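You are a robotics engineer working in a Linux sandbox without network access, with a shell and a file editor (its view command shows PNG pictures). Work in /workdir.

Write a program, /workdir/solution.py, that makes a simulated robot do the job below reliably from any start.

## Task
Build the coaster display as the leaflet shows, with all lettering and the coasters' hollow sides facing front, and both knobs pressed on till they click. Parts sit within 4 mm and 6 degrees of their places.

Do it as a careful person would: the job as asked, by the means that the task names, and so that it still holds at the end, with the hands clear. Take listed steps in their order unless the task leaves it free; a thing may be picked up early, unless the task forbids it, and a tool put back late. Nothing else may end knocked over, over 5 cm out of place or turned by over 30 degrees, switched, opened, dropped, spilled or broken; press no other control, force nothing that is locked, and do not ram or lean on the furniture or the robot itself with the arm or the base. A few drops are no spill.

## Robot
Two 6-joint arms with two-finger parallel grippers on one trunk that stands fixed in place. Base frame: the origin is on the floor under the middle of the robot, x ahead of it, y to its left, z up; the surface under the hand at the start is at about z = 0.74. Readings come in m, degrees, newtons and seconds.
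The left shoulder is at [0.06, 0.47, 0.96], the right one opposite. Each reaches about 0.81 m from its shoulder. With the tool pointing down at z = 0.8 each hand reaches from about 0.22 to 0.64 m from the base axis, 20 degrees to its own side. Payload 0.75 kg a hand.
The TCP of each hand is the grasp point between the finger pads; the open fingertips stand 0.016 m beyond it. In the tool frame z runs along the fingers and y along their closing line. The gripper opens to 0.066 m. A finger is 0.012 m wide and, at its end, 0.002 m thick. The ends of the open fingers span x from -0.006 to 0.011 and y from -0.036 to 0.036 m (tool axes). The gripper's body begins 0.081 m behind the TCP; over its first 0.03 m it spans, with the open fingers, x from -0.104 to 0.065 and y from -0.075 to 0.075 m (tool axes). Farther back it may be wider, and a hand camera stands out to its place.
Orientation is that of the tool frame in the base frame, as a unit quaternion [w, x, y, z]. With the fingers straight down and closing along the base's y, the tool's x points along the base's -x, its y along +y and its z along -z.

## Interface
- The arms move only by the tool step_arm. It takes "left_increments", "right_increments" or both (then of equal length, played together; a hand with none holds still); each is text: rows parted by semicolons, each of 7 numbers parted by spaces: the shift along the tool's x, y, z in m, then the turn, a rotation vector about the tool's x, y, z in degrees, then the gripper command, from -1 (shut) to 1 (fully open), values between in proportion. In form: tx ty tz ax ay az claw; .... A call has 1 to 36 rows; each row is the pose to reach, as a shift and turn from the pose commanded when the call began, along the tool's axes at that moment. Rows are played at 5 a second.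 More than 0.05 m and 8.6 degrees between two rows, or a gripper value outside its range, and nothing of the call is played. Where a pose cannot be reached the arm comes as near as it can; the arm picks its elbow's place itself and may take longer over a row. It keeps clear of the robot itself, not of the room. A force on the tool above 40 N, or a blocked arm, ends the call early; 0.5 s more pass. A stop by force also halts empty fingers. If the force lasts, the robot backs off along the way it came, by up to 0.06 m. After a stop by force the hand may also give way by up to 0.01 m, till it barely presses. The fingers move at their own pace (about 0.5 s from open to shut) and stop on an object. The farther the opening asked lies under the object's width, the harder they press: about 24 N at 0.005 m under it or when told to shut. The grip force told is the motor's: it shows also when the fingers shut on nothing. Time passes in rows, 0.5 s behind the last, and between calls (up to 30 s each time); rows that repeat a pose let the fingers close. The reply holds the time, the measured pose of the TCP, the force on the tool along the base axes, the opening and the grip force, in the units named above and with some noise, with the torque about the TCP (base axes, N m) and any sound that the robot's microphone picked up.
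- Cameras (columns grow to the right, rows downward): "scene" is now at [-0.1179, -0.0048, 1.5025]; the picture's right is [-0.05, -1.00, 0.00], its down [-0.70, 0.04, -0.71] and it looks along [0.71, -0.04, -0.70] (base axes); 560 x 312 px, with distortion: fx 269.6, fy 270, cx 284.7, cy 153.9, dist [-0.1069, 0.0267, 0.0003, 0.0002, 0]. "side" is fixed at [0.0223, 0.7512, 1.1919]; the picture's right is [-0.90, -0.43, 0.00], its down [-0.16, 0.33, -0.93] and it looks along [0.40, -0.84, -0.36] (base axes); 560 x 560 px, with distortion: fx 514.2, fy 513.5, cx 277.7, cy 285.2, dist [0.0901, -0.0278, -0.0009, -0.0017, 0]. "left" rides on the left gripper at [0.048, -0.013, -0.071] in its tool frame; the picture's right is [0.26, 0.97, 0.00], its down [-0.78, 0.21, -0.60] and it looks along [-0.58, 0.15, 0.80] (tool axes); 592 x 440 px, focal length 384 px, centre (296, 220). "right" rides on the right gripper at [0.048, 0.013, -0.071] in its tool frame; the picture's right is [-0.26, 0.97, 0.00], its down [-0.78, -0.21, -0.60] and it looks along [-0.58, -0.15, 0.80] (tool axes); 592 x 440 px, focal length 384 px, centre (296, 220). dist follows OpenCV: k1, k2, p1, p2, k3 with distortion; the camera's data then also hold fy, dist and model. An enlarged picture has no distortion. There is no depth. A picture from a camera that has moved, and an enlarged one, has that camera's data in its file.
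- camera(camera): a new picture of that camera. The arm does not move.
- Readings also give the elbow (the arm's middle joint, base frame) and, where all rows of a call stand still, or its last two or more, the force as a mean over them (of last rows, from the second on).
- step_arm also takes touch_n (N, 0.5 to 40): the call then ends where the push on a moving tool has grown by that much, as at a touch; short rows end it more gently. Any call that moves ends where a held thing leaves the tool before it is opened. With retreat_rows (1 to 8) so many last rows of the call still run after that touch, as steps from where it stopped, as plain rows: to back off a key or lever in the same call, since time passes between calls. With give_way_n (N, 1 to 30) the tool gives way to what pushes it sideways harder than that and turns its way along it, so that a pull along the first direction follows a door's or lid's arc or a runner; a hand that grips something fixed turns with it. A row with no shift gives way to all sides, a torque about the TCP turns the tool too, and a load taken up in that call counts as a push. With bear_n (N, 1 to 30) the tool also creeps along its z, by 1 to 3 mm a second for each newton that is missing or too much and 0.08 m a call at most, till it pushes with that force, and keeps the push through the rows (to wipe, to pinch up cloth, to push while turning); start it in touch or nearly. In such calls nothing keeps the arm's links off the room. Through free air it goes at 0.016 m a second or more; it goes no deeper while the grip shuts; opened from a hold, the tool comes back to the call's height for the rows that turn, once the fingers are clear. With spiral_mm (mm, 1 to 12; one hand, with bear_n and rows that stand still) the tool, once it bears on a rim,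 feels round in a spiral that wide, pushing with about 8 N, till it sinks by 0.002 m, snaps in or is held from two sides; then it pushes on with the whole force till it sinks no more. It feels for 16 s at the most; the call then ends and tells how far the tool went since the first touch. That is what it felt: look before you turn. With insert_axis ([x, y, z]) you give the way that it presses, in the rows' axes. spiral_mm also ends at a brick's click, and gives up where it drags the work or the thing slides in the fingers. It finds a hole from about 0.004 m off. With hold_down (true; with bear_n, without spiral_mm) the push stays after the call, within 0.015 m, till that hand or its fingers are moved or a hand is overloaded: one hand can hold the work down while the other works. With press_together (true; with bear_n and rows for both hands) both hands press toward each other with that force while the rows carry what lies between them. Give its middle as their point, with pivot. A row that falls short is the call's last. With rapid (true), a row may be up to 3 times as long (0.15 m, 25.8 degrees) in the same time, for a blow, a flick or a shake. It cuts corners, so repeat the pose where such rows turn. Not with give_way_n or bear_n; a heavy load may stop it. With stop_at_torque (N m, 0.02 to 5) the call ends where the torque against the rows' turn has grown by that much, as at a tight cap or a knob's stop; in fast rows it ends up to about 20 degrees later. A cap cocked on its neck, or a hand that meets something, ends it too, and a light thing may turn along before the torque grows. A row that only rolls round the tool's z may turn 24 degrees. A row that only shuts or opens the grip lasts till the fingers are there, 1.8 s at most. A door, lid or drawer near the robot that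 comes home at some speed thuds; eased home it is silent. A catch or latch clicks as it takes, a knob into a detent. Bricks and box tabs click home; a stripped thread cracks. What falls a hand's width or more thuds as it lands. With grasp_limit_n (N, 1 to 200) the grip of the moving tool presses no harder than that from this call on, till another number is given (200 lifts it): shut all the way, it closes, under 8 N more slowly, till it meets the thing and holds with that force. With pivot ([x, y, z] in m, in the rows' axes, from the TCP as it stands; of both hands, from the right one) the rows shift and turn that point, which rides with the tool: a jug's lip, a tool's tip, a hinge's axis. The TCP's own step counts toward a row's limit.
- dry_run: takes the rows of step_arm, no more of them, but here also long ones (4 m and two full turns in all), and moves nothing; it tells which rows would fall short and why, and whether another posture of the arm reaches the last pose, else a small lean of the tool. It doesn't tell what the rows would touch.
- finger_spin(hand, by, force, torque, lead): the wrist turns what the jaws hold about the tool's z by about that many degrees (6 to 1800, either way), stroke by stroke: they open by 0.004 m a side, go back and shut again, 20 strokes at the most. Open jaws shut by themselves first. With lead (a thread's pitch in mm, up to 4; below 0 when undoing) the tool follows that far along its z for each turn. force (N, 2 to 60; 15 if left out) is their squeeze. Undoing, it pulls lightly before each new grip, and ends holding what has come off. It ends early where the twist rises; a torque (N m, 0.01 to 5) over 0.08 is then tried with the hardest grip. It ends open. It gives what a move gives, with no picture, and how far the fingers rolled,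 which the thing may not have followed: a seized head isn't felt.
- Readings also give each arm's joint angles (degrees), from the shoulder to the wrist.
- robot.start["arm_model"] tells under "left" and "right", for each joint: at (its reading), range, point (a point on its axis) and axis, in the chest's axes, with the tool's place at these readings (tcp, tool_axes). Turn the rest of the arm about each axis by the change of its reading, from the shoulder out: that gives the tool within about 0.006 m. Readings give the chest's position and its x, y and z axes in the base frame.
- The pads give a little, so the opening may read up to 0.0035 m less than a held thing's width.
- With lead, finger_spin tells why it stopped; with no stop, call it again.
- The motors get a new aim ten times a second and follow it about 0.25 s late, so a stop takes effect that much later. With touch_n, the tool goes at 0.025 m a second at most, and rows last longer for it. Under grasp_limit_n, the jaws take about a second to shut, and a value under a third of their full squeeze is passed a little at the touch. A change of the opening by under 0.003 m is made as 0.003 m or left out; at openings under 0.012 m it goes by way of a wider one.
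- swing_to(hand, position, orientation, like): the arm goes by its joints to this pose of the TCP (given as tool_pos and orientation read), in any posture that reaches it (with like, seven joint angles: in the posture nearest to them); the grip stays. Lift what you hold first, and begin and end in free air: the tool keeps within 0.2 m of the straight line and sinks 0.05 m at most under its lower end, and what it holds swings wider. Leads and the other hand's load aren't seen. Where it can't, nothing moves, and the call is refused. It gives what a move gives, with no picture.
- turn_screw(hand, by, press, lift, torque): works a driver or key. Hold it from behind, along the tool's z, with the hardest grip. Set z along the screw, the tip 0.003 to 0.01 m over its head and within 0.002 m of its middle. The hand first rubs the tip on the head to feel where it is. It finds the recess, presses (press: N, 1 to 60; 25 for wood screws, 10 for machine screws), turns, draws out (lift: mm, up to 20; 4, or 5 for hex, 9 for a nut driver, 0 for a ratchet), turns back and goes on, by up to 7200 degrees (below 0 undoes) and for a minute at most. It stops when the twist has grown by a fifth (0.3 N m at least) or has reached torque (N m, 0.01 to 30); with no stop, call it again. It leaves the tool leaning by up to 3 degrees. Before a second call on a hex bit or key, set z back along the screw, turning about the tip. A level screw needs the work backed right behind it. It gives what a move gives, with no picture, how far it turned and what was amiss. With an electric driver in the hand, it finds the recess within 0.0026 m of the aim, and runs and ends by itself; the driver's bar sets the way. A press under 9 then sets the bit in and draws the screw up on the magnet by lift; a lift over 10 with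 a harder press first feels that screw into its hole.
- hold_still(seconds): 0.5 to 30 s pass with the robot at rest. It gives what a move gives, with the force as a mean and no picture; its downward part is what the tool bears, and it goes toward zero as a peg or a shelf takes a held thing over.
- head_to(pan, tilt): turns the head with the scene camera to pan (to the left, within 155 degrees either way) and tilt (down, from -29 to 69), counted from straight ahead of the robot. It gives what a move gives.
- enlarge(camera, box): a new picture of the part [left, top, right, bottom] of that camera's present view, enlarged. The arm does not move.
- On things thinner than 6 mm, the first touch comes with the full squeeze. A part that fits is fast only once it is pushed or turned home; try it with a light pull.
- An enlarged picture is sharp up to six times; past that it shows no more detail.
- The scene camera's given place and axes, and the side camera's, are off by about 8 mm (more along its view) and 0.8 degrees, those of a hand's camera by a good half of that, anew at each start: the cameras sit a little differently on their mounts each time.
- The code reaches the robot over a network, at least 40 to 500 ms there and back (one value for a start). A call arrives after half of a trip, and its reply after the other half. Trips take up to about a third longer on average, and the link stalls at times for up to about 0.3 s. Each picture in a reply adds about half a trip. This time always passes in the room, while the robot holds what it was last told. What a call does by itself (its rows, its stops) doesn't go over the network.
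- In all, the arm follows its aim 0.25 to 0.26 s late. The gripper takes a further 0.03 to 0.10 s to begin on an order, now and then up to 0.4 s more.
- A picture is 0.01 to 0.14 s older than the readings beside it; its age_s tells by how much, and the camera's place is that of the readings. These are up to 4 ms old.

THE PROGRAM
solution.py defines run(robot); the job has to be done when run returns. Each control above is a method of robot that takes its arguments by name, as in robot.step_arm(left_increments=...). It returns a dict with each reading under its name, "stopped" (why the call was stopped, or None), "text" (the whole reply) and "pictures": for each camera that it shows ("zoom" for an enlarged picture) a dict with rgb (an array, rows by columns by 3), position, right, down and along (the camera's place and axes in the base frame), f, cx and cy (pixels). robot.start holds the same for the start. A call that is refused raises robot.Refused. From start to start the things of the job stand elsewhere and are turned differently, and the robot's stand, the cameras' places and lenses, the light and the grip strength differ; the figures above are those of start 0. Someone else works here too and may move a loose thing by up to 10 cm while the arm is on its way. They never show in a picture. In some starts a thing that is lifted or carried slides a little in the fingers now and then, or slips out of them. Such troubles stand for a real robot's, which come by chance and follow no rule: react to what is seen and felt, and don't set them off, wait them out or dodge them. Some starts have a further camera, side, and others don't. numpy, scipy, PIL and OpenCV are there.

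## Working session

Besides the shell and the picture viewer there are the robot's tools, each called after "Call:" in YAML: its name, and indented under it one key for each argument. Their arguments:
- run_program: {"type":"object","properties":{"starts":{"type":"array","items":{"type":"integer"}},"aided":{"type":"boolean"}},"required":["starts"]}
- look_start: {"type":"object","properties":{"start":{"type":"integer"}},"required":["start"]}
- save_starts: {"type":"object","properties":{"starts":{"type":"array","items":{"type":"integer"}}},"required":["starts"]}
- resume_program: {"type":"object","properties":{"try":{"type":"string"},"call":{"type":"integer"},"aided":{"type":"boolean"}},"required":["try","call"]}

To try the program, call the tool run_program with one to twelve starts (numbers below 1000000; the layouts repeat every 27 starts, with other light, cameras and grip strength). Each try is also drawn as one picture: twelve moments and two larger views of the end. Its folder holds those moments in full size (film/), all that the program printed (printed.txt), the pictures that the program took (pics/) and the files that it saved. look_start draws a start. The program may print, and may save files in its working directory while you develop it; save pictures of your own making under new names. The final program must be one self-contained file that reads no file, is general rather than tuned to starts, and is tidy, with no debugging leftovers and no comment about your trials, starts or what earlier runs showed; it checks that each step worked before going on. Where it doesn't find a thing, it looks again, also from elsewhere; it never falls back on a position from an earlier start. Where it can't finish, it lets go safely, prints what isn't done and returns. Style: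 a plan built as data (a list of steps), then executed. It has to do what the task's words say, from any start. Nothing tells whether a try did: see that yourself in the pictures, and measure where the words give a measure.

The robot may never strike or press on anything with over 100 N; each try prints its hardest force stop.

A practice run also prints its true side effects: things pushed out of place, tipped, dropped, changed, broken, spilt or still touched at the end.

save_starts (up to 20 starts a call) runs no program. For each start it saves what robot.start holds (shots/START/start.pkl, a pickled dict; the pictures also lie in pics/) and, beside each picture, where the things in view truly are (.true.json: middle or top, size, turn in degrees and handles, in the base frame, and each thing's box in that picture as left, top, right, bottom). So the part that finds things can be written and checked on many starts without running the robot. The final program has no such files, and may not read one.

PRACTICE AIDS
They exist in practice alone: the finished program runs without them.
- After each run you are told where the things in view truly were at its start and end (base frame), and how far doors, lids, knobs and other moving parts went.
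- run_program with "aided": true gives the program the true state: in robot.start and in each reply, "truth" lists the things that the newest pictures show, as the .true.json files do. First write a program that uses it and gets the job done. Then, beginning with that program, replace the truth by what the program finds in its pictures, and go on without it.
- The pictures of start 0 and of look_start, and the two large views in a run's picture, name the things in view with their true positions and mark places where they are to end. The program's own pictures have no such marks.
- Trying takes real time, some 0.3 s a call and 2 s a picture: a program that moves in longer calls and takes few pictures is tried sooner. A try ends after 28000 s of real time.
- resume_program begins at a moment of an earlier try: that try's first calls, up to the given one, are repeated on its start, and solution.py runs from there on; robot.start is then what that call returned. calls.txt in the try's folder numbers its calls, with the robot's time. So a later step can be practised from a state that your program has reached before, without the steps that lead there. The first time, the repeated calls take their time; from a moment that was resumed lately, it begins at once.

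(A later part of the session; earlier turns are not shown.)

```bash
cd /workdir; cat src/50_bench.py
```

```text
# ---------------------------------------------------------------------------
# The model of the bench, and how it is kept up to date
# ---------------------------------------------------------------------------

SEEN = 0.4
TABLE_SPACE = np.array([[-0.2, -0.66, -0.03], [0.36, 0.66, 0.19]])      # from the board's middle


def rests_in(part, place):
    """Whether the model has a part in a place, the right way round."""
    off = abs(twist(inv(place.T @ KINDS[part.kind].turns) @ part.T))
    return part.base is place.base and (off < np.repeat([7 * MM, 15 * DEG], 3)).all(1).any()


class Bench:
    """All things on the table, and the cameras that watch them."""

    def __init__(self, machine):
        self.machine, self.arms = machine, machine.arms
        self.things = {}
        self.lens = self.head = self.white = self.table = self.last_views = None

    def __getitem__(self, name):
        return self.things[name]

    def add(self, name, kind, shape, T):
        self.things[name] = Body(shape, T, name, kind, self.things.get("board"))
        return self.things[name]

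    def other(self, arm):
        return self.arms[arm is self.arms[0]]

    def scene(self):
        """Everything that can hide something, with held parts where their hands are."""
        for arm in self.arms:
            if arm.held:
                arm.held.T = arm.tool() @ arm.in_hand
        return [*self.things.values(), *(body for arm in self.arms for body in arm.bodies())]

    # Pictures

    def turn_head(self, pan, tilt):
        self.machine.call("head_to", pan=pan, tilt=tilt)
        self.lens = self.machine.call("camera", camera="scene")["pictures"]["scene"]
        self.head = stated_pose(self.lens)

    def zoom(self, points, margin=0.025):
        """An enlarged picture of the head camera that takes in these points."""
        lens = self.lens
        local = carry(inv(self.head), points)
        rays = local[:, :2] / local[:, 2:]
        squared = np.minimum((rays * rays).sum(1, keepdims=True), 1.5)
        k1, k2 = lens.get("dist", (0, 0))[:2]
        distortion = 1 + k1 * squared + k2 * squared ** 2
        pixels = lens["f"] * rays * distortion + [lens["cx"], lens["cy"]]
        size = np.array(lens["rgb"].shape[1::-1])
        extent = np.ptp(pixels, axis=0) + 2 * margin * lens["f"] / local[:, 2].mean()
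        half = size * np.clip((extent / size).max(), 1 / 6, 1) / 2
        middle = np.clip((pixels.min(0) + pixels.max(0)) / 2, half, size - half)
        box = [int(round(value)) for value in (*(middle - half), *(middle + half))]
        picture = self.machine.call("enlarge", camera="scene", box=box)["pictures"]["zoom"]
        if self.white is None:
            self.white = white_of(picture["rgb"])
        return View(picture, self.head, self.white)

    def hand_view(self, arm, **options):
        picture = self.machine.call("camera", camera=arm.side)["pictures"][arm.side]
        arm.read_picture(picture)
        if arm.white is None:
            arm.white = white_of(picture["rgb"])
        return View(picture, arm.tool() @ arm.mount, arm.white, **options)

    def overview(self):
        """Enlarged pictures that cover the board and the table beside it."""
        board = self["board"].T
        return [self.zoom(carry(board, block((x - 90, x + 90), (y - 160, y + 160), (0, 50)) * MM))
                for x in (-90, 100) for y in (-300, 0, 300)]

    # Finding things

    def search(self, views, body, centres, reach, turn):
        """Finds a body within reach (mm) and turn (degrees) of some places; gives its score."""
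        hands = [other for other in self.scene() if not other.kind]
        if body.upright and not body.propped:
            body.T = pose(body.T[:3, 3], Z * heading(body.T))
        start, results = shifted(body.T, -body.middle * [1, 1, 0]), []
        for centre, yaw in itertools.product(centres, span(turn, 10)):
            body.T = pose(centre * [1, 1, 0], Z * yaw * DEG) @ start
            for steps in ((reach, 5, min(turn, 4), 2), ((8, 8), 1.5, min(turn, 3), 0.5)):
                motion, score = sweep(views, [body], hands, flat_motions(body.middle, *steps))
                body.T = motion @ body.T
            results.append((score, body.T))
        score, body.T = best_of(results)
        return score

    def stand(self, body, view):
        """Sets a body on what is under it, and keeps it on a view's line of sight."""
        board, ray = self["board"], body.middle - view.T[:3, 3]
        levels = [(board, board.T[2, 3] + FOOT_HEIGHT * MM * (body.kind == "plinth"))]
        if body.base not in (board, self.table):
            levels.insert(0, (body.base, body.points[:, 2].min()))
        if body.kind != "plinth":
            levels.append((self.table, board.T[2, 3] - BOARD_THICKNESS * MM))
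        for body.base, level in levels:
            body.T = shifted(body.T, ray * (level - body.points[:, 2].min()) / ray[2])
            if gap_between(np.array([[*body.middle[:2], level - 3 * MM]]), [body.base]) < 0:
                return

    def on_board(self, xs, ys):
        return carry(self["board"].T, grid(xs, ys, [0]) * MM)

    def survey(self):
        """Finds the board and all parts, and calibrates the head camera on them."""
        top = TABLE_TOP / MM + BOARD_THICKNESS
        self.things = {}
        board = self.add("board", "board", BOARD, at(450, 0, top))
        if not self.find_board([self.zoom(block((200, 720), (-560, 560), (top, top + 60)) * MM)]):
            return False
        self.table, views = Body(SURROUNDINGS, board.T), self.overview()
        self.name_racked_parts(views)
        wide = [self.zoom(board.points, 0.05)]
        for name, shape in (("riser", RISER), ("sign", SIGN)):
            self.search(wide, self.add(name, name, shape, board.T), [board.middle], (200, 130), 24)
        self.find_plinth(wide)
        self.find_knobs(wide)
        for reach in (10, 5):
            for name in ("riser", "sign", "knob 1", "knob 2"):
                self.stand(self[name], wide[0])
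            self.adjust(views, [Free(views, self.head, 8, 0.8)], reach)
            self.head, self.table.T = views[0].T, board.T
        lettering = self.marks_seen(self["sign"], views)
        if lettering < 0:
            self["sign"].T = self["sign"].T @ at(yaw=180)
        return abs(lettering) > 0.07 and all(
            agreement(views, body, self.scene()) > SEEN
            for body in self.things.values() if body.kind != "knob")

    def is_loose(self, body):
        """Whether a thing merely stands on something, where anyone may move it."""
        if body.kind == "knob":
            return body.base is not None and body.base.kind != "post"
        return body.base in (self["board"], self.table) and (
            body.kind in ("plinth", *BARS) or not body.upright)

    def blot_alike(self, body, views):
        """Keeps other things of the same paint from being taken for a body."""
        paint = body.shape.paints[0]
        solids = [carry(other.T, solid) for other in self.things.values() if other is not body
                  for its, solid in zip(other.shape.paints, other.shape.solids)
                  if its and its == paint]
        for view, points in itertools.product(views, solids):
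            view.blot(paint, points)

    def follow(self, body, views=None):
        """Looks for a loose thing around its place in the model; tells whether it has moved."""
        before, base, riders = body.T, body.base, self.pile(body)[1:]
        views = views or [self.zoom(body.points, 0.12)]
        scene = self.scene()
        self.blot_alike(body, views)
        staying = sweep(views, [body], scene, flat_motions(body.middle, (4, 4), 1))[1]
        stayed = matches(views, body, scene)[0]
        turn = 0 if body.kind == "knob" and body.upright else 34
        moved = self.search(views, body, [body.middle], (115, 115), turn)
        shift = norm(body.points - carry(before, body.shape.points)).max()
        if moved > max(0.3, staying) and shift > 7 * MM:
            if body.kind != "board" and not body.propped:
                self.stand(body, views[0])
            fit(views, [body], scene, [self.play_of(body)])
            for rider in riders:
                rider.T = body.T @ inv(before) @ rider.T
            good, count = matches(views, body, scene)
            if good > max(12, SEEN * count, stayed):
                return True
            for rider in riders:
                rider.T = before @ inv(body.T) @ rider.T
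        body.T, body.base = before, base
        return False

    def bring_out_tiles(self, views):
        """Keeps table, plinth, board and shadows from being taken for a white or a black tile."""
        self.blot_dark(views, [])
        spots = self.on_board(span(170, 10), span(400, 10))
        for view in views:
            on_board = spots[view.sees(spots, None, self.things.values())]
            if len(on_board):
                value = cv2.GaussianBlur(view.rgb / view.white, (0, 0), 0.8).mean(-1)
                value /= np.percentile(view.colours(view.project(on_board)[0][None]).mean(-1), 65)
                for paint, limits in (("white", (1.17, 9)), ("black", (0, 0.58))):
                    like = view.maps[paint] * within(value, *limits, 0.1)
                    view.maps[paint][:] = cv2.morphologyEx(like, cv2.MORPH_CLOSE, np.ones((7, 7)))
                view.blot("white", on_board, outside=True)
            view.blot("white", self["plinth"].points)

    def find(self, part, views, point):
        """Seeks a lost part near a point, however it lies; returns how much of it the views show.

        Where the views leave it open, the part is taken to have turned as little as may be.
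        """
        back, side, _ = part.T[:3, :3].T
        scene, middle = list(self.things.values()), pose(part.shape.middle)
        self.blot_alike(part, views)
        if part.kind == "tile":
            self.bring_out_tiles(views)
        limits = self["board"].T[:3, 3] + TABLE_SPACE
        box = np.clip(np.clip(point, *limits) + [[-0.22], [0.22]], *limits)

        def tried(T, base=self.table, turn=None, favour=1.0):
            part.T, part.base = T, base
            for pixels in (14, 6):
                free = Free([part], pose(part.middle), 15, turn) if turn else self.play_of(part)
                fit(views, [part], scene, [free], pixels)
            good, count = matches(views, part, scene)
            favour += np.clip(self.marks_seen(part, views), -0.45, 0.25)
            return (favour + 0.04 * part.T[:3, 0] @ back) * (good - 0.3 * count), part.T, base

        T = best_of(tried(T, turn=15) for T in likely_poses(views, part, scene, box))[1] @ middle
        T = T @ at(yaw=180 * (T[:3, 1] @ side < 0))
        rolls = spins(Y, 90)
        if part.kind == "tile":
            rolls = np.vstack([spins(X, 90), at(yaw=180) @ spins(X, 90)])
        standing = pose(T[:3, 3], Z * np.arctan2(-T[0, 1], T[1, 1]))
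        _, T, part.base = best_of([
            *(tried(T @ roll @ inv(middle), turn=6) for roll in rolls),
            tried(standing @ inv(middle), turn=0.3, favour=1.15),
            *(tried(old.T, old.base, favour=1.2) for old in (part.origin, part.target) if old)])
        part.T = max(T @ KINDS[part.kind].turns, key=lambda T: T[2, 2] + 0.01 * T[:3, 0] @ back)
        good, count = matches(views, part, scene)
        self.keep_above_ground(part)
        return good / max(count, 60, 1.5 * part.shape.radius / MM)

    def find_in_slot(self, part, place):
        """Looks whether a lost part has stayed in, or fallen into, a slot; tells if it has."""
        last, part.T, part.base = part.T, place.T, place.base
        views = [self.zoom(part.points)]
        self.blot_dark(views, [])
        self.blot_alike(part, views)
        fit(views, [part], self.scene(), [self.play_of(part)], 5)
        good, count = matches(views, part, self.scene())
        ahead, _, above = carry(inv(place.T), part.middle[None])[0] - part.shape.middle
        if good < 0.55 * max(count, 30) or np.hypot(ahead, above) > 2 * MM:
            part.T, part.base = last, None
        return part.base is not None

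    def keep_above_ground(self, part):
        local = carry(inv(self["board"].T), part.points) / MM
        ground = np.where((abs(local[:, :2]) < BOARD_REACH).all(1), 0, -BOARD_THICKNESS)
        part.T = shifted(part.T, Z * MM * max(0, *(ground - local[:, 2])))

    def review(self):
        """Brings the whole model up to date, with the hands out of the way."""
        for body in self.things.values():
            if body.kind == "board" or self.is_loose(body):
                self.follow(body)
        self.adjust(self.overview(), [], 8)

    def adjust(self, views, frees, reach):
        """Fits all resting things, and the given frees, to the views."""
        board, *parts = self.things.values()
        for part in parts:
            if part.target and part.target.sink and rests_in(part, part.target):
                part.T = part.target.T
        together = Free([board, *parts], board.T, (10, 10, 0), (0, 0, 1))
        frees = [*frees, together, *map(self.play_of, parts)]
        fit(views, self.things.values(), self.scene(), frees, reach)

    def look(self, arm, part, goal=None, reach=8):
        """Corrects the arm, the part that it handles and the bench, from two fresh pictures.

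        Returns how well the part's outline then agrees with them, or with the head's picture
        alone, as glare may hide the part's paint from the hand camera.
        """
        view = self.hand_view(arm)
        if arm.held:
            arm.square_held()
        scene = self.scene()
        poses = np.array([part.T, part.T if goal is None else goal])
        views = self.last_views = [view, self.zoom(np.vstack(carry(poses, part.shape.points)))]
        self.blot_dark(views, self.arms)
        frees = [Free([arm, view] + [arm.held] * bool(arm.held), arm.tool(), 1, 0.2),
                 Free(self.pile(self["board"]), self["board"].T, (1.5, 1.5, 0), (0, 0, 0.2)),
                 Free(self.pile(self["plinth"]), self["plinth"].T, (1, 1, 0.1), (0.02, 0.02, 0.2)),
                 self.play_in_hand(arm) if part is arm.held else self.play_of(part)]
        if part.kind in ("sign", "knob"):
            frees += [self.play_of(self[name]) for name in POSTS]
        fit(views, self.things.values(), scene, frees, reach)
        if part is arm.held:
            self.find_in_hand(arm, views, scene)
        return max(agreement(views, part, scene), agreement(views[1:], part, scene))

    def blot_dark(self, views, arms):
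        """Keeps the plinth's slots and the hands from being taken for the black tile."""
        dark = [carry(self["plinth"].T, mark) for mark in PLINTH.marks]
        dark += [carry(body.T, solid) for arm in arms for body in arm.bodies()[:3]
                 for solid in body.shape.solids]
        for view, points in itertools.product(views, dark):
            view.blot("black", points)

    def find_in_hand(self, arm, views, scene):
        """Tries whether the held part has slid or turned between the pads."""
        part, tool = arm.held, arm.tool()
        good, count = matches(views, part, scene)
        options = [(good + max(0.08 * count, 12), part.T)]
        if good < 0.88 * count:
            turns = span(24, 3) * DEG * (part.kind not in ("coaster", "knob"))
            slides = untwist(grid(span(18, 3) * MM, [0], span(18, 3) * MM, [0], set(turns), [0]))
            swept = sweep(views, [part], scene, tool @ slides @ inv(tool), 3)[0]
            for part.T in np.array([swept, at(z=-14), at(z=-7), at(z=7)]) @ part.T:
                fit(views, [part], scene, [self.play_in_hand(arm)], 10)
                found, among = matches(views, part, scene)
                options.append((found * min(1, count / among), part.T))
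        part.T = best_of(options)[1]
        arm.in_hand = inv(tool) @ part.T

    def play_in_hand(self, arm):
        """How far a held part may be from where the model has it: most of all along the pads."""
        part, tool = arm.held, arm.tool()
        frame = shifted(part.T, tool[:3, 3] - part.T[:3, 3])
        closing = abs(tool[:3, 1] @ frame[:3, :3])
        turn = np.interp(closing, (0, 1), arm.kind.wobble) * (1 - arm.kind.axis)
        return Free([part], frame, 2 - 1.6 * closing, turn)

    def is_gone(self, part, views):
        """Whether views that ought to show a part show too little of it."""
        good, count = matches(views, part, self.scene())
        return count > 40 and good < SEEN * count

    def pile(self, body):
        """A body and all that rests on it."""
        return [body] + [upper for other in self.things.values() if other.base is body
                         for upper in self.pile(other)]

    def overhang(self):
        """By how much the plinth's farther feet stand beyond the edge of the board."""
        return (inv(self["board"].T) @ self["plinth"].T)[0, 3] + (FEET - BOARD_REACH[0]) * MM

    def play_of(self, body):
        """How far a resting body may be from where the model has it."""
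        if not body.upright or body.propped or body.base is None:
            return Free([body], pose(body.middle), (5, 5, 2), 2)
        if body.kind == "plinth":
            nearer_feet = body.T @ at(-FEET * np.sign(body.T[0, 0]), 0, -PLINTH_HEIGHT)
            tilt = 4 if self.overhang() > -12 * MM else 0.02
            return Free([body], nearer_feet, (5, 5, 0.2), (0.02, tilt, 2))
        shift, turn = {
            "coaster": ((1, 2, 0.3), (0, 1, 0.5)), "tile": ((1, 1, 0.3), (0.2, 2, 1)),
            "post": ((0.7, 0.7, 0.3), (1, 1, 0)), "knob": ((5, 5, 0), 0),
        }.get(body.kind, ((5, 5, 0), (0, 0, 2)))
        return Free([body], body.T, shift, turn)

    def name_racked_parts(self, views):
        """Tells by their paint which part stands in which slot; returns the parts."""
        board = self["board"].T
        for kind, shape_of, paints, slots in (("coaster", coaster_shape, COLOURS, COASTER_RACK),
                                              ("tile", tile_shape, ("black", "white"), TILE_RACK)):
            parts = [self.add(f"{paint} {kind}", kind, shape_of(paint), board @ slot)
                     for paint, slot in zip(paints, slots)]
            scores = np.zeros((len(slots), len(slots)))
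            for place, stand_in in enumerate(parts):
                for line in outlines(views, [stand_in], self.scene()):
                    pixels = (line.pixels(stand_in.T) - 6 * line.normals)[None]
                    for row, paint in enumerate(paints):
                        scores[row, place] += line.view.likeness(paint, pixels).sum()
            order = max(itertools.permutations(range(len(slots))),
                        key=lambda order: scores[range(len(slots)), order].sum())
            for part, place in zip(parts, order):
                part.T = board @ slots[place]
        for number, slot in enumerate(POST_STAND, 1):
            self.add(f"post {number}", "post", POST, board @ slot)
        return self.pile(self["board"])[1:]

    def marks_seen(self, part, views):
        """Above zero if a part's lettering or holes show where the model has them, else below."""
        marks = MARKED_FACES.get(part.name) or MARKED_FACES.get(part.kind)
        if not marks:
            return 0.0
        normal, *faces, ratio = marks
        faces, paint, vote = [carry(part.T, face * MM) for face in faces], part.shape.paints[0], 0.0
        for view in views:
            facing = part.T[:3, :3] @ normal @ unit(view.T[:3, 3] - part.middle)
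            seen = [face[view.sees(face, paint, self.things.values())] for face in faces]
            share = min(len(some) / len(face) for some, face in zip(seen, faces))
            if share > 0.15 and facing > 0.2:
                light, dark = (view.colours(view.project(some)[0][None]).mean() for some in seen)
                vote += np.sign(light - ratio * dark) * facing * share
        return vote

    def find_board(self, views):
        """Seeks the board by its edges, then by the parts in its racks, which stand out better."""
        board, results = self["board"], []
        self.search(views, board, [board.middle], (140, 160), 14)
        for board.T in board.T @ pose(np.outer(span(120, 20), X * MM)):
            racked = self.name_racked_parts(views)
            motions = flat_motions(board.middle, (10, 30), 2.5, 4, 0.5)
            motion, score = sweep(views, racked, [board, *racked], motions)
            results.append((score, motion @ board.T))
        score, board.T = best_of(results)
        group = [board, *self.name_racked_parts(views)]
        fit(views, group, group, [Free(group, board.T, (20, 20, 0), (0, 0, 2)),
                                  Free(views, self.head, 8, 0.8)], 6)
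        self.head = views[0].T
        return score > 0.2

    def find_plinth(self, views):
        board, results = self["board"], []
        plinth = self.add("plinth", "plinth", PLINTH, board.T)
        for yaw in (0, 180):
            plinth.T = board.T @ at(z=PLINTH_HEIGHT, yaw=yaw)
            score = self.search(views, plinth, self.on_board([60], [0]), (160, 110), 24)
            results.append((score, plinth.T))
        plinth.T = best_of(results)[1]

    def find_knobs(self, views):
        board = self["board"]
        for number in (1, 2):
            knob = self.add(f"knob {number}", "knob", KNOB, board.T)
            self.search(views, knob, self.on_board([0], [330]), (150, 200), 0)
            for view in views:
                view.blot("pink", knob.points)
        first, second = self["knob 1"], self["knob 2"]
        first.T, second.T = sorted((first.T, second.T), key=lambda T: T[1, 3])
```

```bash
cd /workdir; cat src/20_kit.py; cat src/30_vision.py
```

```text
# ---------------------------------------------------------------------------
# The kit.  Each part's x axis points away from its front, its z axis up.
# ---------------------------------------------------------------------------

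TABLE_TOP = 0.740
BOARD_THICKNESS, BOARD_REACH = 9, (170, 400)
COLOURS = ("purple", "blue", "green", "yellow", "orange", "red")
BARS, POSTS = ("riser", "sign"), ("post 1", "post 2")
SIDES = {"left": 1, "right": -1}


def coaster_shape(colour):
    disc = lathe([(49, -5), (50, -3.8), (50, 3.8), (49, 5)], sides=40)
    return Shape([(colour, disc[:, [2, 0, 1]])])


def tile_shape(colour):
    return Shape([(colour, block((-3, 3), (-25, 25), (0, 42), 0.8))])


BOARD = Shape(
    [(None, block((-170, 170), (-400, 400), (-BOARD_THICKNESS, 0))),
     ("wood", block((-150, 150), (-375.5, -255), (0, 17), 0.8)),
     ("wood", block((95, 135), (245, 365), (0, 17), 0.8)),
     ("wood", block((-145, -45), (269.5, 340.5), (0, 17), 0.8))],
    [("grey", patch(0, 0, 339, 799, 0))])
PLINTH = Shape(
    [("stone", block((-65, 65), (-200, 200), (-32, 0), 0.8))]
    + [("brass", lathe([(4, 0), (4, 12), (2, 14)], x=38, y=y, sides=12)) for y in (53, -53)],
    [("hole", ring(10.8, 0, 38, y)) for y in (180, -180)]
    + [("hole", patch(-11, y, 15.7, 84, 0)) for y in (106, 0, -106)]
    + [("hole", patch(-47, y, 11.8, 56, 0)) for y in (53, -53)])
RISER = Shape([("wood", block((-20, 20), (-160, 160), (0, 45), 0.9))])
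SIGN = Shape([("teal", block((-10, 10), (-194, 194), (0, 40), 0.8))])
POST = Shape([("wood", lathe([(7.9, 0), (7.9, 154)])),
              ("brass", lathe([(3.9, 154), (3.9, 202), (2, 204)], sides=12))])
KNOB = Shape([("pink", lathe([(7.6, 0), (12.2, 5.3), (12.5, 16.2), (11, 21.1),
                              (8.2, 24.6), (3.6, 27)]))])

PLINTH_HEIGHT, FOOT_HEIGHT = 42, 10
FEET = 42           # the plinth's feet bear that far before and behind its middle
COASTER_RACK = [at(-135 + 54 * n, -304.5 if n % 2 else -320.3, 50.6) for n in range(6)]
TILE_RACK = [at(x, 305, 4) for x in (-65, -125)]
POST_STAND = [at(115, y, 0.5) for y in (270, 340)]
POST_TIP, SIGN_HOLES = grid([0], [0], [204]) * MM, grid([0], (-180, 180), [0]) * MM

# Where the leaflet puts each part, seen from the middle of the plinth's top.
SEATS = {
    "riser": at(38, 0, 0),
    "post 1": at(38, -180, -22),
    "post 2": at(38, 180, -22),
    "black tile": at(-47, 53, -12),
    "white tile": at(-47, -53, -12),
    "purple coaster": at(38, 106, 77),
    "blue coaster": at(38, 0, 77),
    "green coaster": at(38, -106, 77),
    "yellow coaster": at(-11, 106, 32),
    "orange coaster": at(-11, 0, 32),
    "red coaster": at(-11, -106, 32),
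    "sign": at(38, 0, 132),
    "knob 1": at(38, -180, 172),
    "knob 2": at(38, 180, 172),
}

FINGERS_DOWN = pose(turn=np.pi * unit(X + Y))
NO_TURN = np.eye(4)[None]


def grasps(points, tilts):
    """Tool poses on a part that close along its x, tilted about it, either way round."""
    return np.array([at(*point) @ pose(turn=X * tilt * DEG) @ FINGERS_DOWN @ at(yaw=roll)
                     for point in points for tilt in tilts for roll in (0, 180)])


def spins(axis, step):
    return pose(turn=np.outer(np.arange(0, 360, step) * DEG, axis))


@dataclass
class Kind:
    """How parts of one kind are handled; lengths in millimetres."""
    width: float            # between the fingers
    grasps: np.ndarray
    turns: np.ndarray       # the turns that leave the part looking the same
    sink: float             # how far it goes down from first touch to its seat
    slack: float = 9        # between each open finger and the part
    axis: np.ndarray = 0.0  # about which it is round
    ahead: float = 0.0      # how far in front of its place it goes in best
    lying: float = 0.0      # by how much less deep it is gripped when it lies
    shallow: float = 0.0    # the cost of each millimetre by which a grasp is higher than the first
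    wobble: tuple = (1, 4)  # degrees by which it may turn against the pads, and along them

    @property
    def holds(self):
        return self.turns[None] @ self.grasps[:, None]

    @property
    def gap(self):
        return (self.width + 2 * self.slack) * MM


# A coaster is held by its rim on one side and by its back on the other, so it leans in the pads.
COASTER_GRASPS = at(z=41) @ pose(turn=-Y * 4 * DEG) @ grasps([(0, 0, 0)], [0])
POST_GRASPS = np.vstack([grasps([(0, 0, 140)], range(30, 101, 10)),
                         grasps([(0, 0, 100), (0, 0, 120)], range(60, 101, 10))])
LIKE_A_BAR = {"slack": 5, "shallow": 0.1, "wobble": (0.3, 4)}
KINDS = {
    "riser": Kind(40, grasps([Z * 38, Z * 49], span(35, 5)), spins(Z, 180), 14, **LIKE_A_BAR),
    "sign": Kind(20, grasps([Z * 34, Z * 44], span(35, 5)), NO_TURN, 50, **LIKE_A_BAR),
    "post": Kind(16, POST_GRASPS, spins(Z, 10), 22, axis=Z, lying=11),
    "tile": Kind(6, grasps([(0, 0, 42)], span(45, 5)), NO_TURN, 12),
    "coaster": Kind(10, COASTER_GRASPS, spins(X, 5), 18, 7, axis=X, ahead=1.3),
    "knob": Kind(25, grasps([(0, 0, 14)], range(0, 51, 10)) @ at(z=-8), spins(Z, 15), 10,
                 axis=Z, wobble=(0.3, 1.2)),
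}
# The face of a part that tells it from the others: its normal, the points that its lettering
# or its holes make lighter and darker (mm), and the least ratio of their brightness.
SLOTS, BRIDGES = (grid(span(4, 2), np.add.outer(middles, span(half, 1)).ravel(), [45])
                  for middles, half in (([-106, 0, 106], 34), ([-154, -53, 53, 154], 4)))
PRICE, MARGIN = (grid([-3], span(18, 1), rows) for rows in ((24, 26, 28, 30), (16, 17, 37, 38)))
MARKED_FACES = {
    "sign": (-X, grid([-10], span(100, 1), range(14, 27, 2)),
             grid([-10], span(100, 1), (4, 5, 35, 36)), 1.45),
    "riser": (Z, BRIDGES, SLOTS, 1.35),
    "black tile": (-X, PRICE, MARGIN, 1.3),
    "white tile": (-X, MARGIN, PRICE, 1.08),
    "knob": (-Z, ring(6.5, 0), ring(1.5, 0), 1.3),
}
# The plinth is held by a pin, or by the wall between a coaster slot and its front.
HANDLES = [
    Kind(8, at(z=9) @ grasps([(0, 0, 0)], range(0, 61, 10)) @ at(z=-12),
         np.vstack([at(38, y) @ spins(Z, 10) for y in (53, -53)]), 0),
    Kind(48, grasps([(-41, y, 8) for y in (120, -120)], span(45, 5)), NO_TURN, 0, 3),
]


def roll_of(part):
    """The angle by which a part has rolled over about its length."""
    return np.arctan2(part.T[2, 0], part.T[2, 2])


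def grasp_across(bar, roll, holds, slack):
    """A way to hold a bar, from holds that are given from its middle; roll picks the face."""
    frame = pose(bar.shape.middle, Y * roll)
    width = np.ptp(carry(inv(frame), bar.shape.points)[:, 0]) / MM
    return Kind(width, frame @ holds, NO_TURN, 0, slack)


def shared_grasp(bar, roll=0.0):
    """How a bar is held beside its middle, with room for a second hand."""
    holds = [grasps([(0, 24 * side, 13)], np.array([-15, -25, -35]) * side) for side in (1, -1)]
    return grasp_across(bar, roll, np.vstack(holds), 7)


def dragging_grasp(bar, roll, slack):
    """How a bar is held with the fingertips, anywhere along it; roll need not pick a face."""
    holds = grasps(np.outer(span(bar.shape.radius / MM - 15, 20), Y), span(20, 20)) @ at(z=-18)
    return grasp_across(bar, roll, holds, slack)


def fallen_grasp(part):
    """How a part that has fallen over is picked up, so that the other hand can take it over."""
    roll = np.round(roll_of(part) / (90 * DEG)) * 90 * DEG
    if part.kind in BARS:
        return shared_grasp(part, roll)
    if part.kind == "tile" and abs(part.T[2, 0]) < 0.85:
        faces = grasps([(0, 0, 0)], range(0, 360, 15)) @ at(z=-21)
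        return Kind(6, at(z=21) @ faces, NO_TURN, 0, 7)
    if part.kind == "tile":
        edges = at(z=-3, yaw=90) @ grasps([(0, 0, 0)], span(30, 10)) @ at(z=-17)
        return Kind(50, pose(Z * 16 * MM, Y * roll) @ edges, NO_TURN, 0, 7)
    if part.kind == "post":
        shaft = grasps(np.outer((100, 70, 40, 15), Z), range(40, 141, 10)) @ at(z=-11)
        return replace(KINDS["post"], grasps=shaft, slack=7)
    raise Failed(f"the {part.name} has fallen over and cannot be gripped")


# ---------------------------------------------------------------------------
# Vision: outlines of the solids, fitted to pictures
# ---------------------------------------------------------------------------

# Paint: its hue and how far that strays (degrees), then the ranges of its saturation,
# of its brightness, and of its brightness against that of its surroundings.
ANY = (0.0, 9.0)
PAINTS = {
    "purple": (275, 22, (0.22, 1.0), (0.15, 9), ANY),
    "blue": (220, 18, (0.30, 1.0), (0.15, 9), ANY),
    "green": (132, 20, (0.22, 1.0), (0.25, 9), ANY),
    "yellow": (53, 10, (0.22, 1.0), (0.30, 9), ANY),
    "orange": (24, 7, (0.42, 1.0), (0.30, 9), ANY),
    "red": (358, 9, (0.28, 1.0), (0.20, 9), ANY),
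    "pink": (342, 16, (0.15, 0.55), (0.35, 9), ANY),
    "teal": (170, 18, (0.20, 1.0), (0.08, 0.7), ANY),
    "wood": (33, 9, (0.25, 0.80), (0.20, 9), ANY),
    "brass": (43, 10, (0.45, 1.0), (0.15, 9), ANY),
    "grey": (0, 180, (0.0, 0.22), (0.28, 0.8), (0, 1.05)),
    "stone": (0, 180, (0.0, 0.55), (0.55, 9), (0.98, 9)),
    "white": (0, 180, (0.0, 0.16), (0.60, 9), (1.0, 9)),
    "black": (0, 180, (0.0, 0.40), (0.0, 0.45), (0, 0.88)),
    "hole": (0, 180, (0.0, 1.0), (0.0, 0.55), (0, 0.75)),
}


def within(value, low, high, soft):
    return np.clip(1 + np.minimum(value - low, high - value) / soft, 0, 1)


def white_of(rgb):
    """The colour of white in a picture that shows mostly table, board and walls."""
    pixels = cv2.blur(rgb.astype("f4"), (5, 5))[::3, ::3].reshape(-1, 3) + 1
    level = pixels.mean(1)
    bright = pixels[level > np.percentile(level, 55)]
    return np.median(bright / bright.mean(1, keepdims=True), 0) * np.percentile(level, 80)


def paint_maps(image, around):
    """How much each pixel looks like each paint (0 to 255), in surroundings so many px wide."""
    smooth = cv2.GaussianBlur(image, (0, 0), 0.8)
    hue, saturation, value = cv2.split(cv2.cvtColor(smooth, cv2.COLOR_RGB2HSV))
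    tones = saturation, value, value / (cv2.blur(value, (around, around)) + 0.01)
    maps = {}
    for paint, (middle, stray, *ranges) in PAINTS.items():
        like = 255 * within(180 - abs(abs(hue - middle) - 180), -stray, stray, stray * 0.7)
        for tone, limits in zip(tones, ranges):
            like *= within(tone, *limits, 0.1)
        maps[paint] = like.astype(np.uint8)
    return maps


def stated_pose(picture):
    u, _, v = np.linalg.svd(np.column_stack([picture[k] for k in ("right", "down", "along")]))
    T = pose(picture["position"])
    T[:3, :3] = u @ v
    return T


class View:
    """An undistorted picture and the pose T of its camera."""

    def __init__(self, picture, T, white, around=31):
        self.T, self.rgb, self.white = T, picture["rgb"], white
        self.focal = picture["f"]
        self.centre = np.array([picture["cx"], picture["cy"]]) - 0.5
        self.size = np.array(self.rgb.shape[1::-1])
        self.maps, self.blind = paint_maps((self.rgb / white).astype("f4"), around), {}
        self.q = self.covariance = None

    def colours(self, pixels):
        return read_at(self.rgb, pixels) / self.white

    def likeness(self, paint, pixels):
        """How much a table of places looks like the paint, from 0 to 1."""
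        return read_at(self.maps[paint], pixels) / np.float32(255)

    def project(self, points):
        local = (points - self.T[:3, 3]) @ self.T[:3, :3]
        depth = np.maximum(local[..., 2], 1e-3)
        return self.focal * local[..., :2] / depth[..., None] + self.centre, depth

    def shows(self, points):
        pixels, depth = self.project(points)
        return (depth > 0.02) & (pixels > 3).all(-1) & (pixels < self.size - 4).all(-1)

    def sees(self, points, paint, scene):
        """Which points are in the picture, neither hidden nor where it is blind to the paint."""
        seen = self.shows(points)
        seen[seen] = ~hidden(self.T[:3, 3], points[seen], scene)
        if paint in self.blind:
            columns, rows = self.project(points[seen])[0].round().astype(int).T
            seen[seen] = self.blind[paint][rows, columns] == 0
        return seen

    def blot(self, paint, points, outside=False):
        """Makes the view blind to a paint inside or outside the outline of some points."""
        if not self.shows(points).any():
            return
        outline = cv2.convexHull(self.project(points)[0].round().astype(np.int32))
        area = cv2.fillConvexPoly(np.zeros_like(self.maps[paint]), outline, 1) ^ outside
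        self.blind[paint] = self.blind.get(paint, 0) | cv2.polylines(area, [outline], True, 1, 5)
        self.maps[paint][self.blind[paint] > 0] = 0


def read_at(image, pixels):
    """Values at a table of pixel places; zero outside the picture."""
    return cv2.remap(image, pixels.astype("f4"), None, cv2.INTER_LINEAR)


class Outline:
    """Points along those edges of a body that a view should show."""

    def __init__(self, view, body, scene=(), gap=5):
        self.view, self.body = view, body
        shape, eye = body.shape, view.T[:3, 3]
        sight = carry(inv(body.T), eye[None]) - (shape.a + shape.b) / 2
        facing, other = ((unit(sight) * face).sum(1) for face in (shape.face, shape.other))
        edges = np.flatnonzero(((facing > 0) != (other > 0)) | (shape.mark & (facing > 0.2)))
        along = (shape.b - shape.a)[edges]
        length = norm(np.cross(along, unit(sight[edges]))) / np.maximum(norm(sight[edges]), 0.1)
        ends = np.cumsum(np.minimum(length * view.focal / gap, 200))
        marks = np.arange(0.5, ends[-1])
        index = np.searchsorted(ends, marks)
        starts = np.r_[0, ends[:-1]][index]
        share = (marks - starts) / (ends[index] - starts)
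        points = shape.a[edges[index]] + share[:, None] * along[index]
        seen = view.sees(carry(body.T, points), shape.paints[0], {body, *scene})
        self.points, index = points[seen], index[seen]
        self.paint = shape.paint[edges[index]]
        pixels = self.pixels(body.T)
        tangent = self.pixels(body.T, unit(along[index]) * 1e-4) - pixels
        outward = self.pixels(body.T, shape.out[edges[index]] * 1e-4) - pixels
        normal = unit(tangent[:, ::-1] * [1, -1])
        self.normals = normal * np.sign((normal * outward).sum(1, keepdims=True))

    def __len__(self):
        return len(self.points)

    def pixels(self, T, offset=0.0):
        return self.view.project(carry(T, self.points + offset))[0]

    def likeness(self, pixels):
        """How like its own paint each point is, at a table of places (rows x points)."""
        values = np.zeros(pixels.shape[:2], "f4")
        for paint in set(self.paint):
            mine = self.paint == paint
            values[:, mine] = self.view.likeness(paint, pixels[:, mine])
        return values

    def contrast(self, poses, width):
        """For each pose of the body, the sum of paint inside less paint outside the outline."""
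        sums = []
        for first in range(0, len(poses), 2000):
            pixels = self.pixels(poses[first:first + 2000])
            inside = self.likeness(pixels - width * self.normals)
            sums.append((inside * (1 - 0.8 * self.likeness(pixels + width * self.normals))).sum(1))
        return np.concatenate(sums)

    def edges(self, reach):
        """Offset (px) of the likeliest edge along each normal, and a weight for it."""
        view, normals = self.view, self.normals
        steps = span(reach + 5, 0.5)
        pixels = self.pixels(self.body.T) + steps[:, None, None] * normals
        colours = sum(view.colours(pixels + side * normals[:, ::-1] * [1, -1])
                      for side in (-1.2, 0, 1.2)) / 3
        slope = norm(gaussian_filter1d(colours, 1.6, axis=0, order=1))
        paint = self.likeness(pixels)
        inside = np.maximum(np.roll(paint, 4, 0), np.roll(paint, 7, 0))
        outside = np.minimum(np.roll(paint, -4, 0), np.roll(paint, -7, 0))
        before, after = np.roll(slope, 1, 0), np.roll(slope, -1, 0)
        weight = ((slope > before) & (slope >= after)) * np.clip(slope / 0.03 - 0.2, 0, 1)
        weight *= inside * (1 - 0.8 * outside) * (abs(steps) <= reach)[:, None]
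        nearness = np.exp(-(steps / reach) ** 2)[:, None]
        best = (weight * nearness * slope ** 0.3).argmax(0), np.arange(len(self))
        curve = np.minimum(before[best] - 2 * slope[best] + after[best], -1e-9)
        fine = np.clip(0.25 * (before[best] - after[best]) / curve, -0.5, 0.5)
        return steps[best[0]] + fine, weight[best]

    def gradient(self):
        """The points in the world, and how a shift of each moves it along its normal (px/m)."""
        world = carry(self.body.T, self.points)
        local = carry(inv(self.view.T), world)
        sideways = (self.normals * local[:, :2]).sum(1) / local[:, 2]
        gradient = np.column_stack([self.normals, -sideways]) * self.view.focal / local[:, 2:]
        return world, gradient @ self.view.T[:3, :3].T


def outlines(views, bodies, scene, gap=5):
    found = (Outline(view, body, scene, gap) for view in views for body in bodies)
    return [outline for outline in found if len(outline) >= 4]


class Free:
    """An unknown motion that some views and bodies share, with its spread (mm, degrees)."""

    def __init__(self, members, frame, shift, turn):
        self.members, self.frame = list(members), frame.copy()
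        self.spread = np.r_[np.ones(3) * shift * MM, np.ones(3) * turn * DEG] + 1e-7
        self.moved = np.zeros(6)

    def move(self, step):
        motion = self.frame @ untwist(step) @ inv(self.frame)
        for member in self.members:
            member.T = motion @ member.T
        self.moved += step

    def columns(self, world, gradient):
        axes = self.frame[:3, :3]
        return np.hstack([gradient @ axes, np.cross(world - self.frame[:3, 3], gradient) @ axes])


def fit(views, bodies, scene, frees, reach=8):
    """Moves the frees till the bodies' outlines lie on the edges in the views.

    Returns the covariance of the frees' motions.
    """
    prior = np.concatenate([free.spread for free in frees]) ** -2.0
    for turn, reach in enumerate(np.geomspace(reach, 2.5, 6)):
        if turn % 3 == 0:
            lines = outlines(views, bodies, scene)
        rows, offsets, weights = [np.zeros((0, len(prior)))], [[]], [[]]
        for line in lines:
            world, gradient = line.gradient()
            offset, weight = line.edges(reach * max(1, np.median(norm(gradient)) * MM / 3))
            rows.append(np.hstack([
                free.columns(world, gradient)
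                * ((line.body in free.members) - (line.view in free.members)) for free in frees]))
            noise = 0.5 ** 2 + (0.3 * MM * norm(gradient)) ** 2
            offsets.append(offset)
            weights.append(weight / noise * min(1, 30 / len(line)))
        J, offset, weight = np.vstack(rows), np.concatenate(offsets), np.concatenate(weights)
        pull = prior * np.concatenate([free.moved for free in frees])
        step = np.zeros(len(prior))
        for softness in (1.0, 0.5, 0.3, 0.3):
            trust = weight / (1 + ((offset - J @ step) / (softness * reach)) ** 2) ** 2
            information = J.T @ (J * trust[:, None]) + np.diag(prior)
            step = np.linalg.solve(information, J.T @ (trust * offset) - pull)
        for free, part in zip(frees, step.reshape(-1, 6)):
            free.move(part)
    return inv(information)


def matches(views, body, scene):
    """How many points of a body's visible outline lie on edges of its paint, out of how many."""
    good = count = 0
    for line in outlines(views, [body], scene, 3):
        slack = 1.0 + 0.7 * MM * norm(line.gradient()[1])
        offset, weight = line.edges(slack.max() + 1)
        good += (np.minimum(2 * weight, 1) * (abs(offset) < slack)).sum()
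        count += len(line)
    return good, max(count, 8)


def agreement(views, body, scene):
    good, count = matches(views, body, scene)
    return good / count


def sweep(views, bodies, scene, motions, width=2.0):
    """The best of some motions (in the world) for bodies that move together, and its score."""
    lines = outlines(views, bodies, scene, 6)
    score = np.zeros(len(motions))
    for line in lines:
        score += line.contrast(motions @ line.body.T, width)
    return motions[score.argmax()], score.max() / max(8, sum(map(len, lines)))


def flat_motions(centre, reach, step, turn=0.0, turn_step=1.0):
    """Level shifts (mm) and turns (degrees) about a point."""
    table = grid(span(reach[0], step), span(reach[1], step), span(turn, turn_step))
    return pose(centre + table * [MM, MM, 0], table * Z * DEG) @ pose(-centre)


def surface_points(solid, count):
    """Points spread evenly over a convex solid, and the normals there."""
    hull = ConvexHull(solid)
    corners = solid[hull.simplices]
    areas = norm(np.cross(corners[:, 1] - corners[:, 0], corners[:, 2] - corners[:, 0]))
    faces = np.searchsorted(np.cumsum(areas) / areas.sum(), (np.arange(count) + 0.5) / count)
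    points = np.einsum("nc,nca->na", RANDOM.dirichlet([1, 1, 1], count), corners[faces])
    return points, hull.equations[faces, :3]


def likely_poses(views, body, scene, box, count=12):
    """Poses in a box in which a body covers much of its paint, and little else, in all views."""
    step, shape, paint = 4 * MM, body.shape, body.shape.paints[0]
    axes = [np.arange(low, high, step) for low, high in box.T]
    cells, size, volumes = grid(*axes), [len(axis) for axis in axes], []
    for view in views:
        like = view.likeness(paint, view.project(cells)[0].reshape(size[0], -1, 2)).ravel()
        volumes.append((1.6 * like - 1) * view.sees(cells, paint, set(scene) - {body}))

    def covering(poses, samples):
        points, normals = surface_points(shape.solids[0] - shape.middle, samples)
        places, total = np.moveaxis(carry(poses, points) - cells[0], -1, 0) / step, 0
        for view, volume in zip(views, volumes):
            sight = unit(poses[..., :3, 3] - view.T[:3, 3])
            facing = abs(np.einsum("...a,...ab->...b", sight, poses[..., :3, :3]) @ normals.T)
            total += facing * map_coordinates(volume.reshape(size), places, order=1, cval=-1)
        return np.maximum(total, -0.2).mean(-1)

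    middles = RANDOM.choice(cells[sum(volumes).argsort()[-int(20000 * shape.radius):]], 60000)
    poses = pose(middles, random_turns(60000))
    poses = poses[covering(poses, 30).argsort()[-count:]]
    for width in np.geomspace(2, 0.3, 8):
        spread = np.outer(np.linspace(0, width, 200), np.repeat([0.1 * shape.radius, 6 * DEG], 3))
        trials = poses[:, None] @ untwist(RANDOM.normal(size=(count, 200, 6)) * spread)
        poses = trials[range(count), covering(trials, 200).argmax(1)]
    return poses @ pose(-shape.middle)
```

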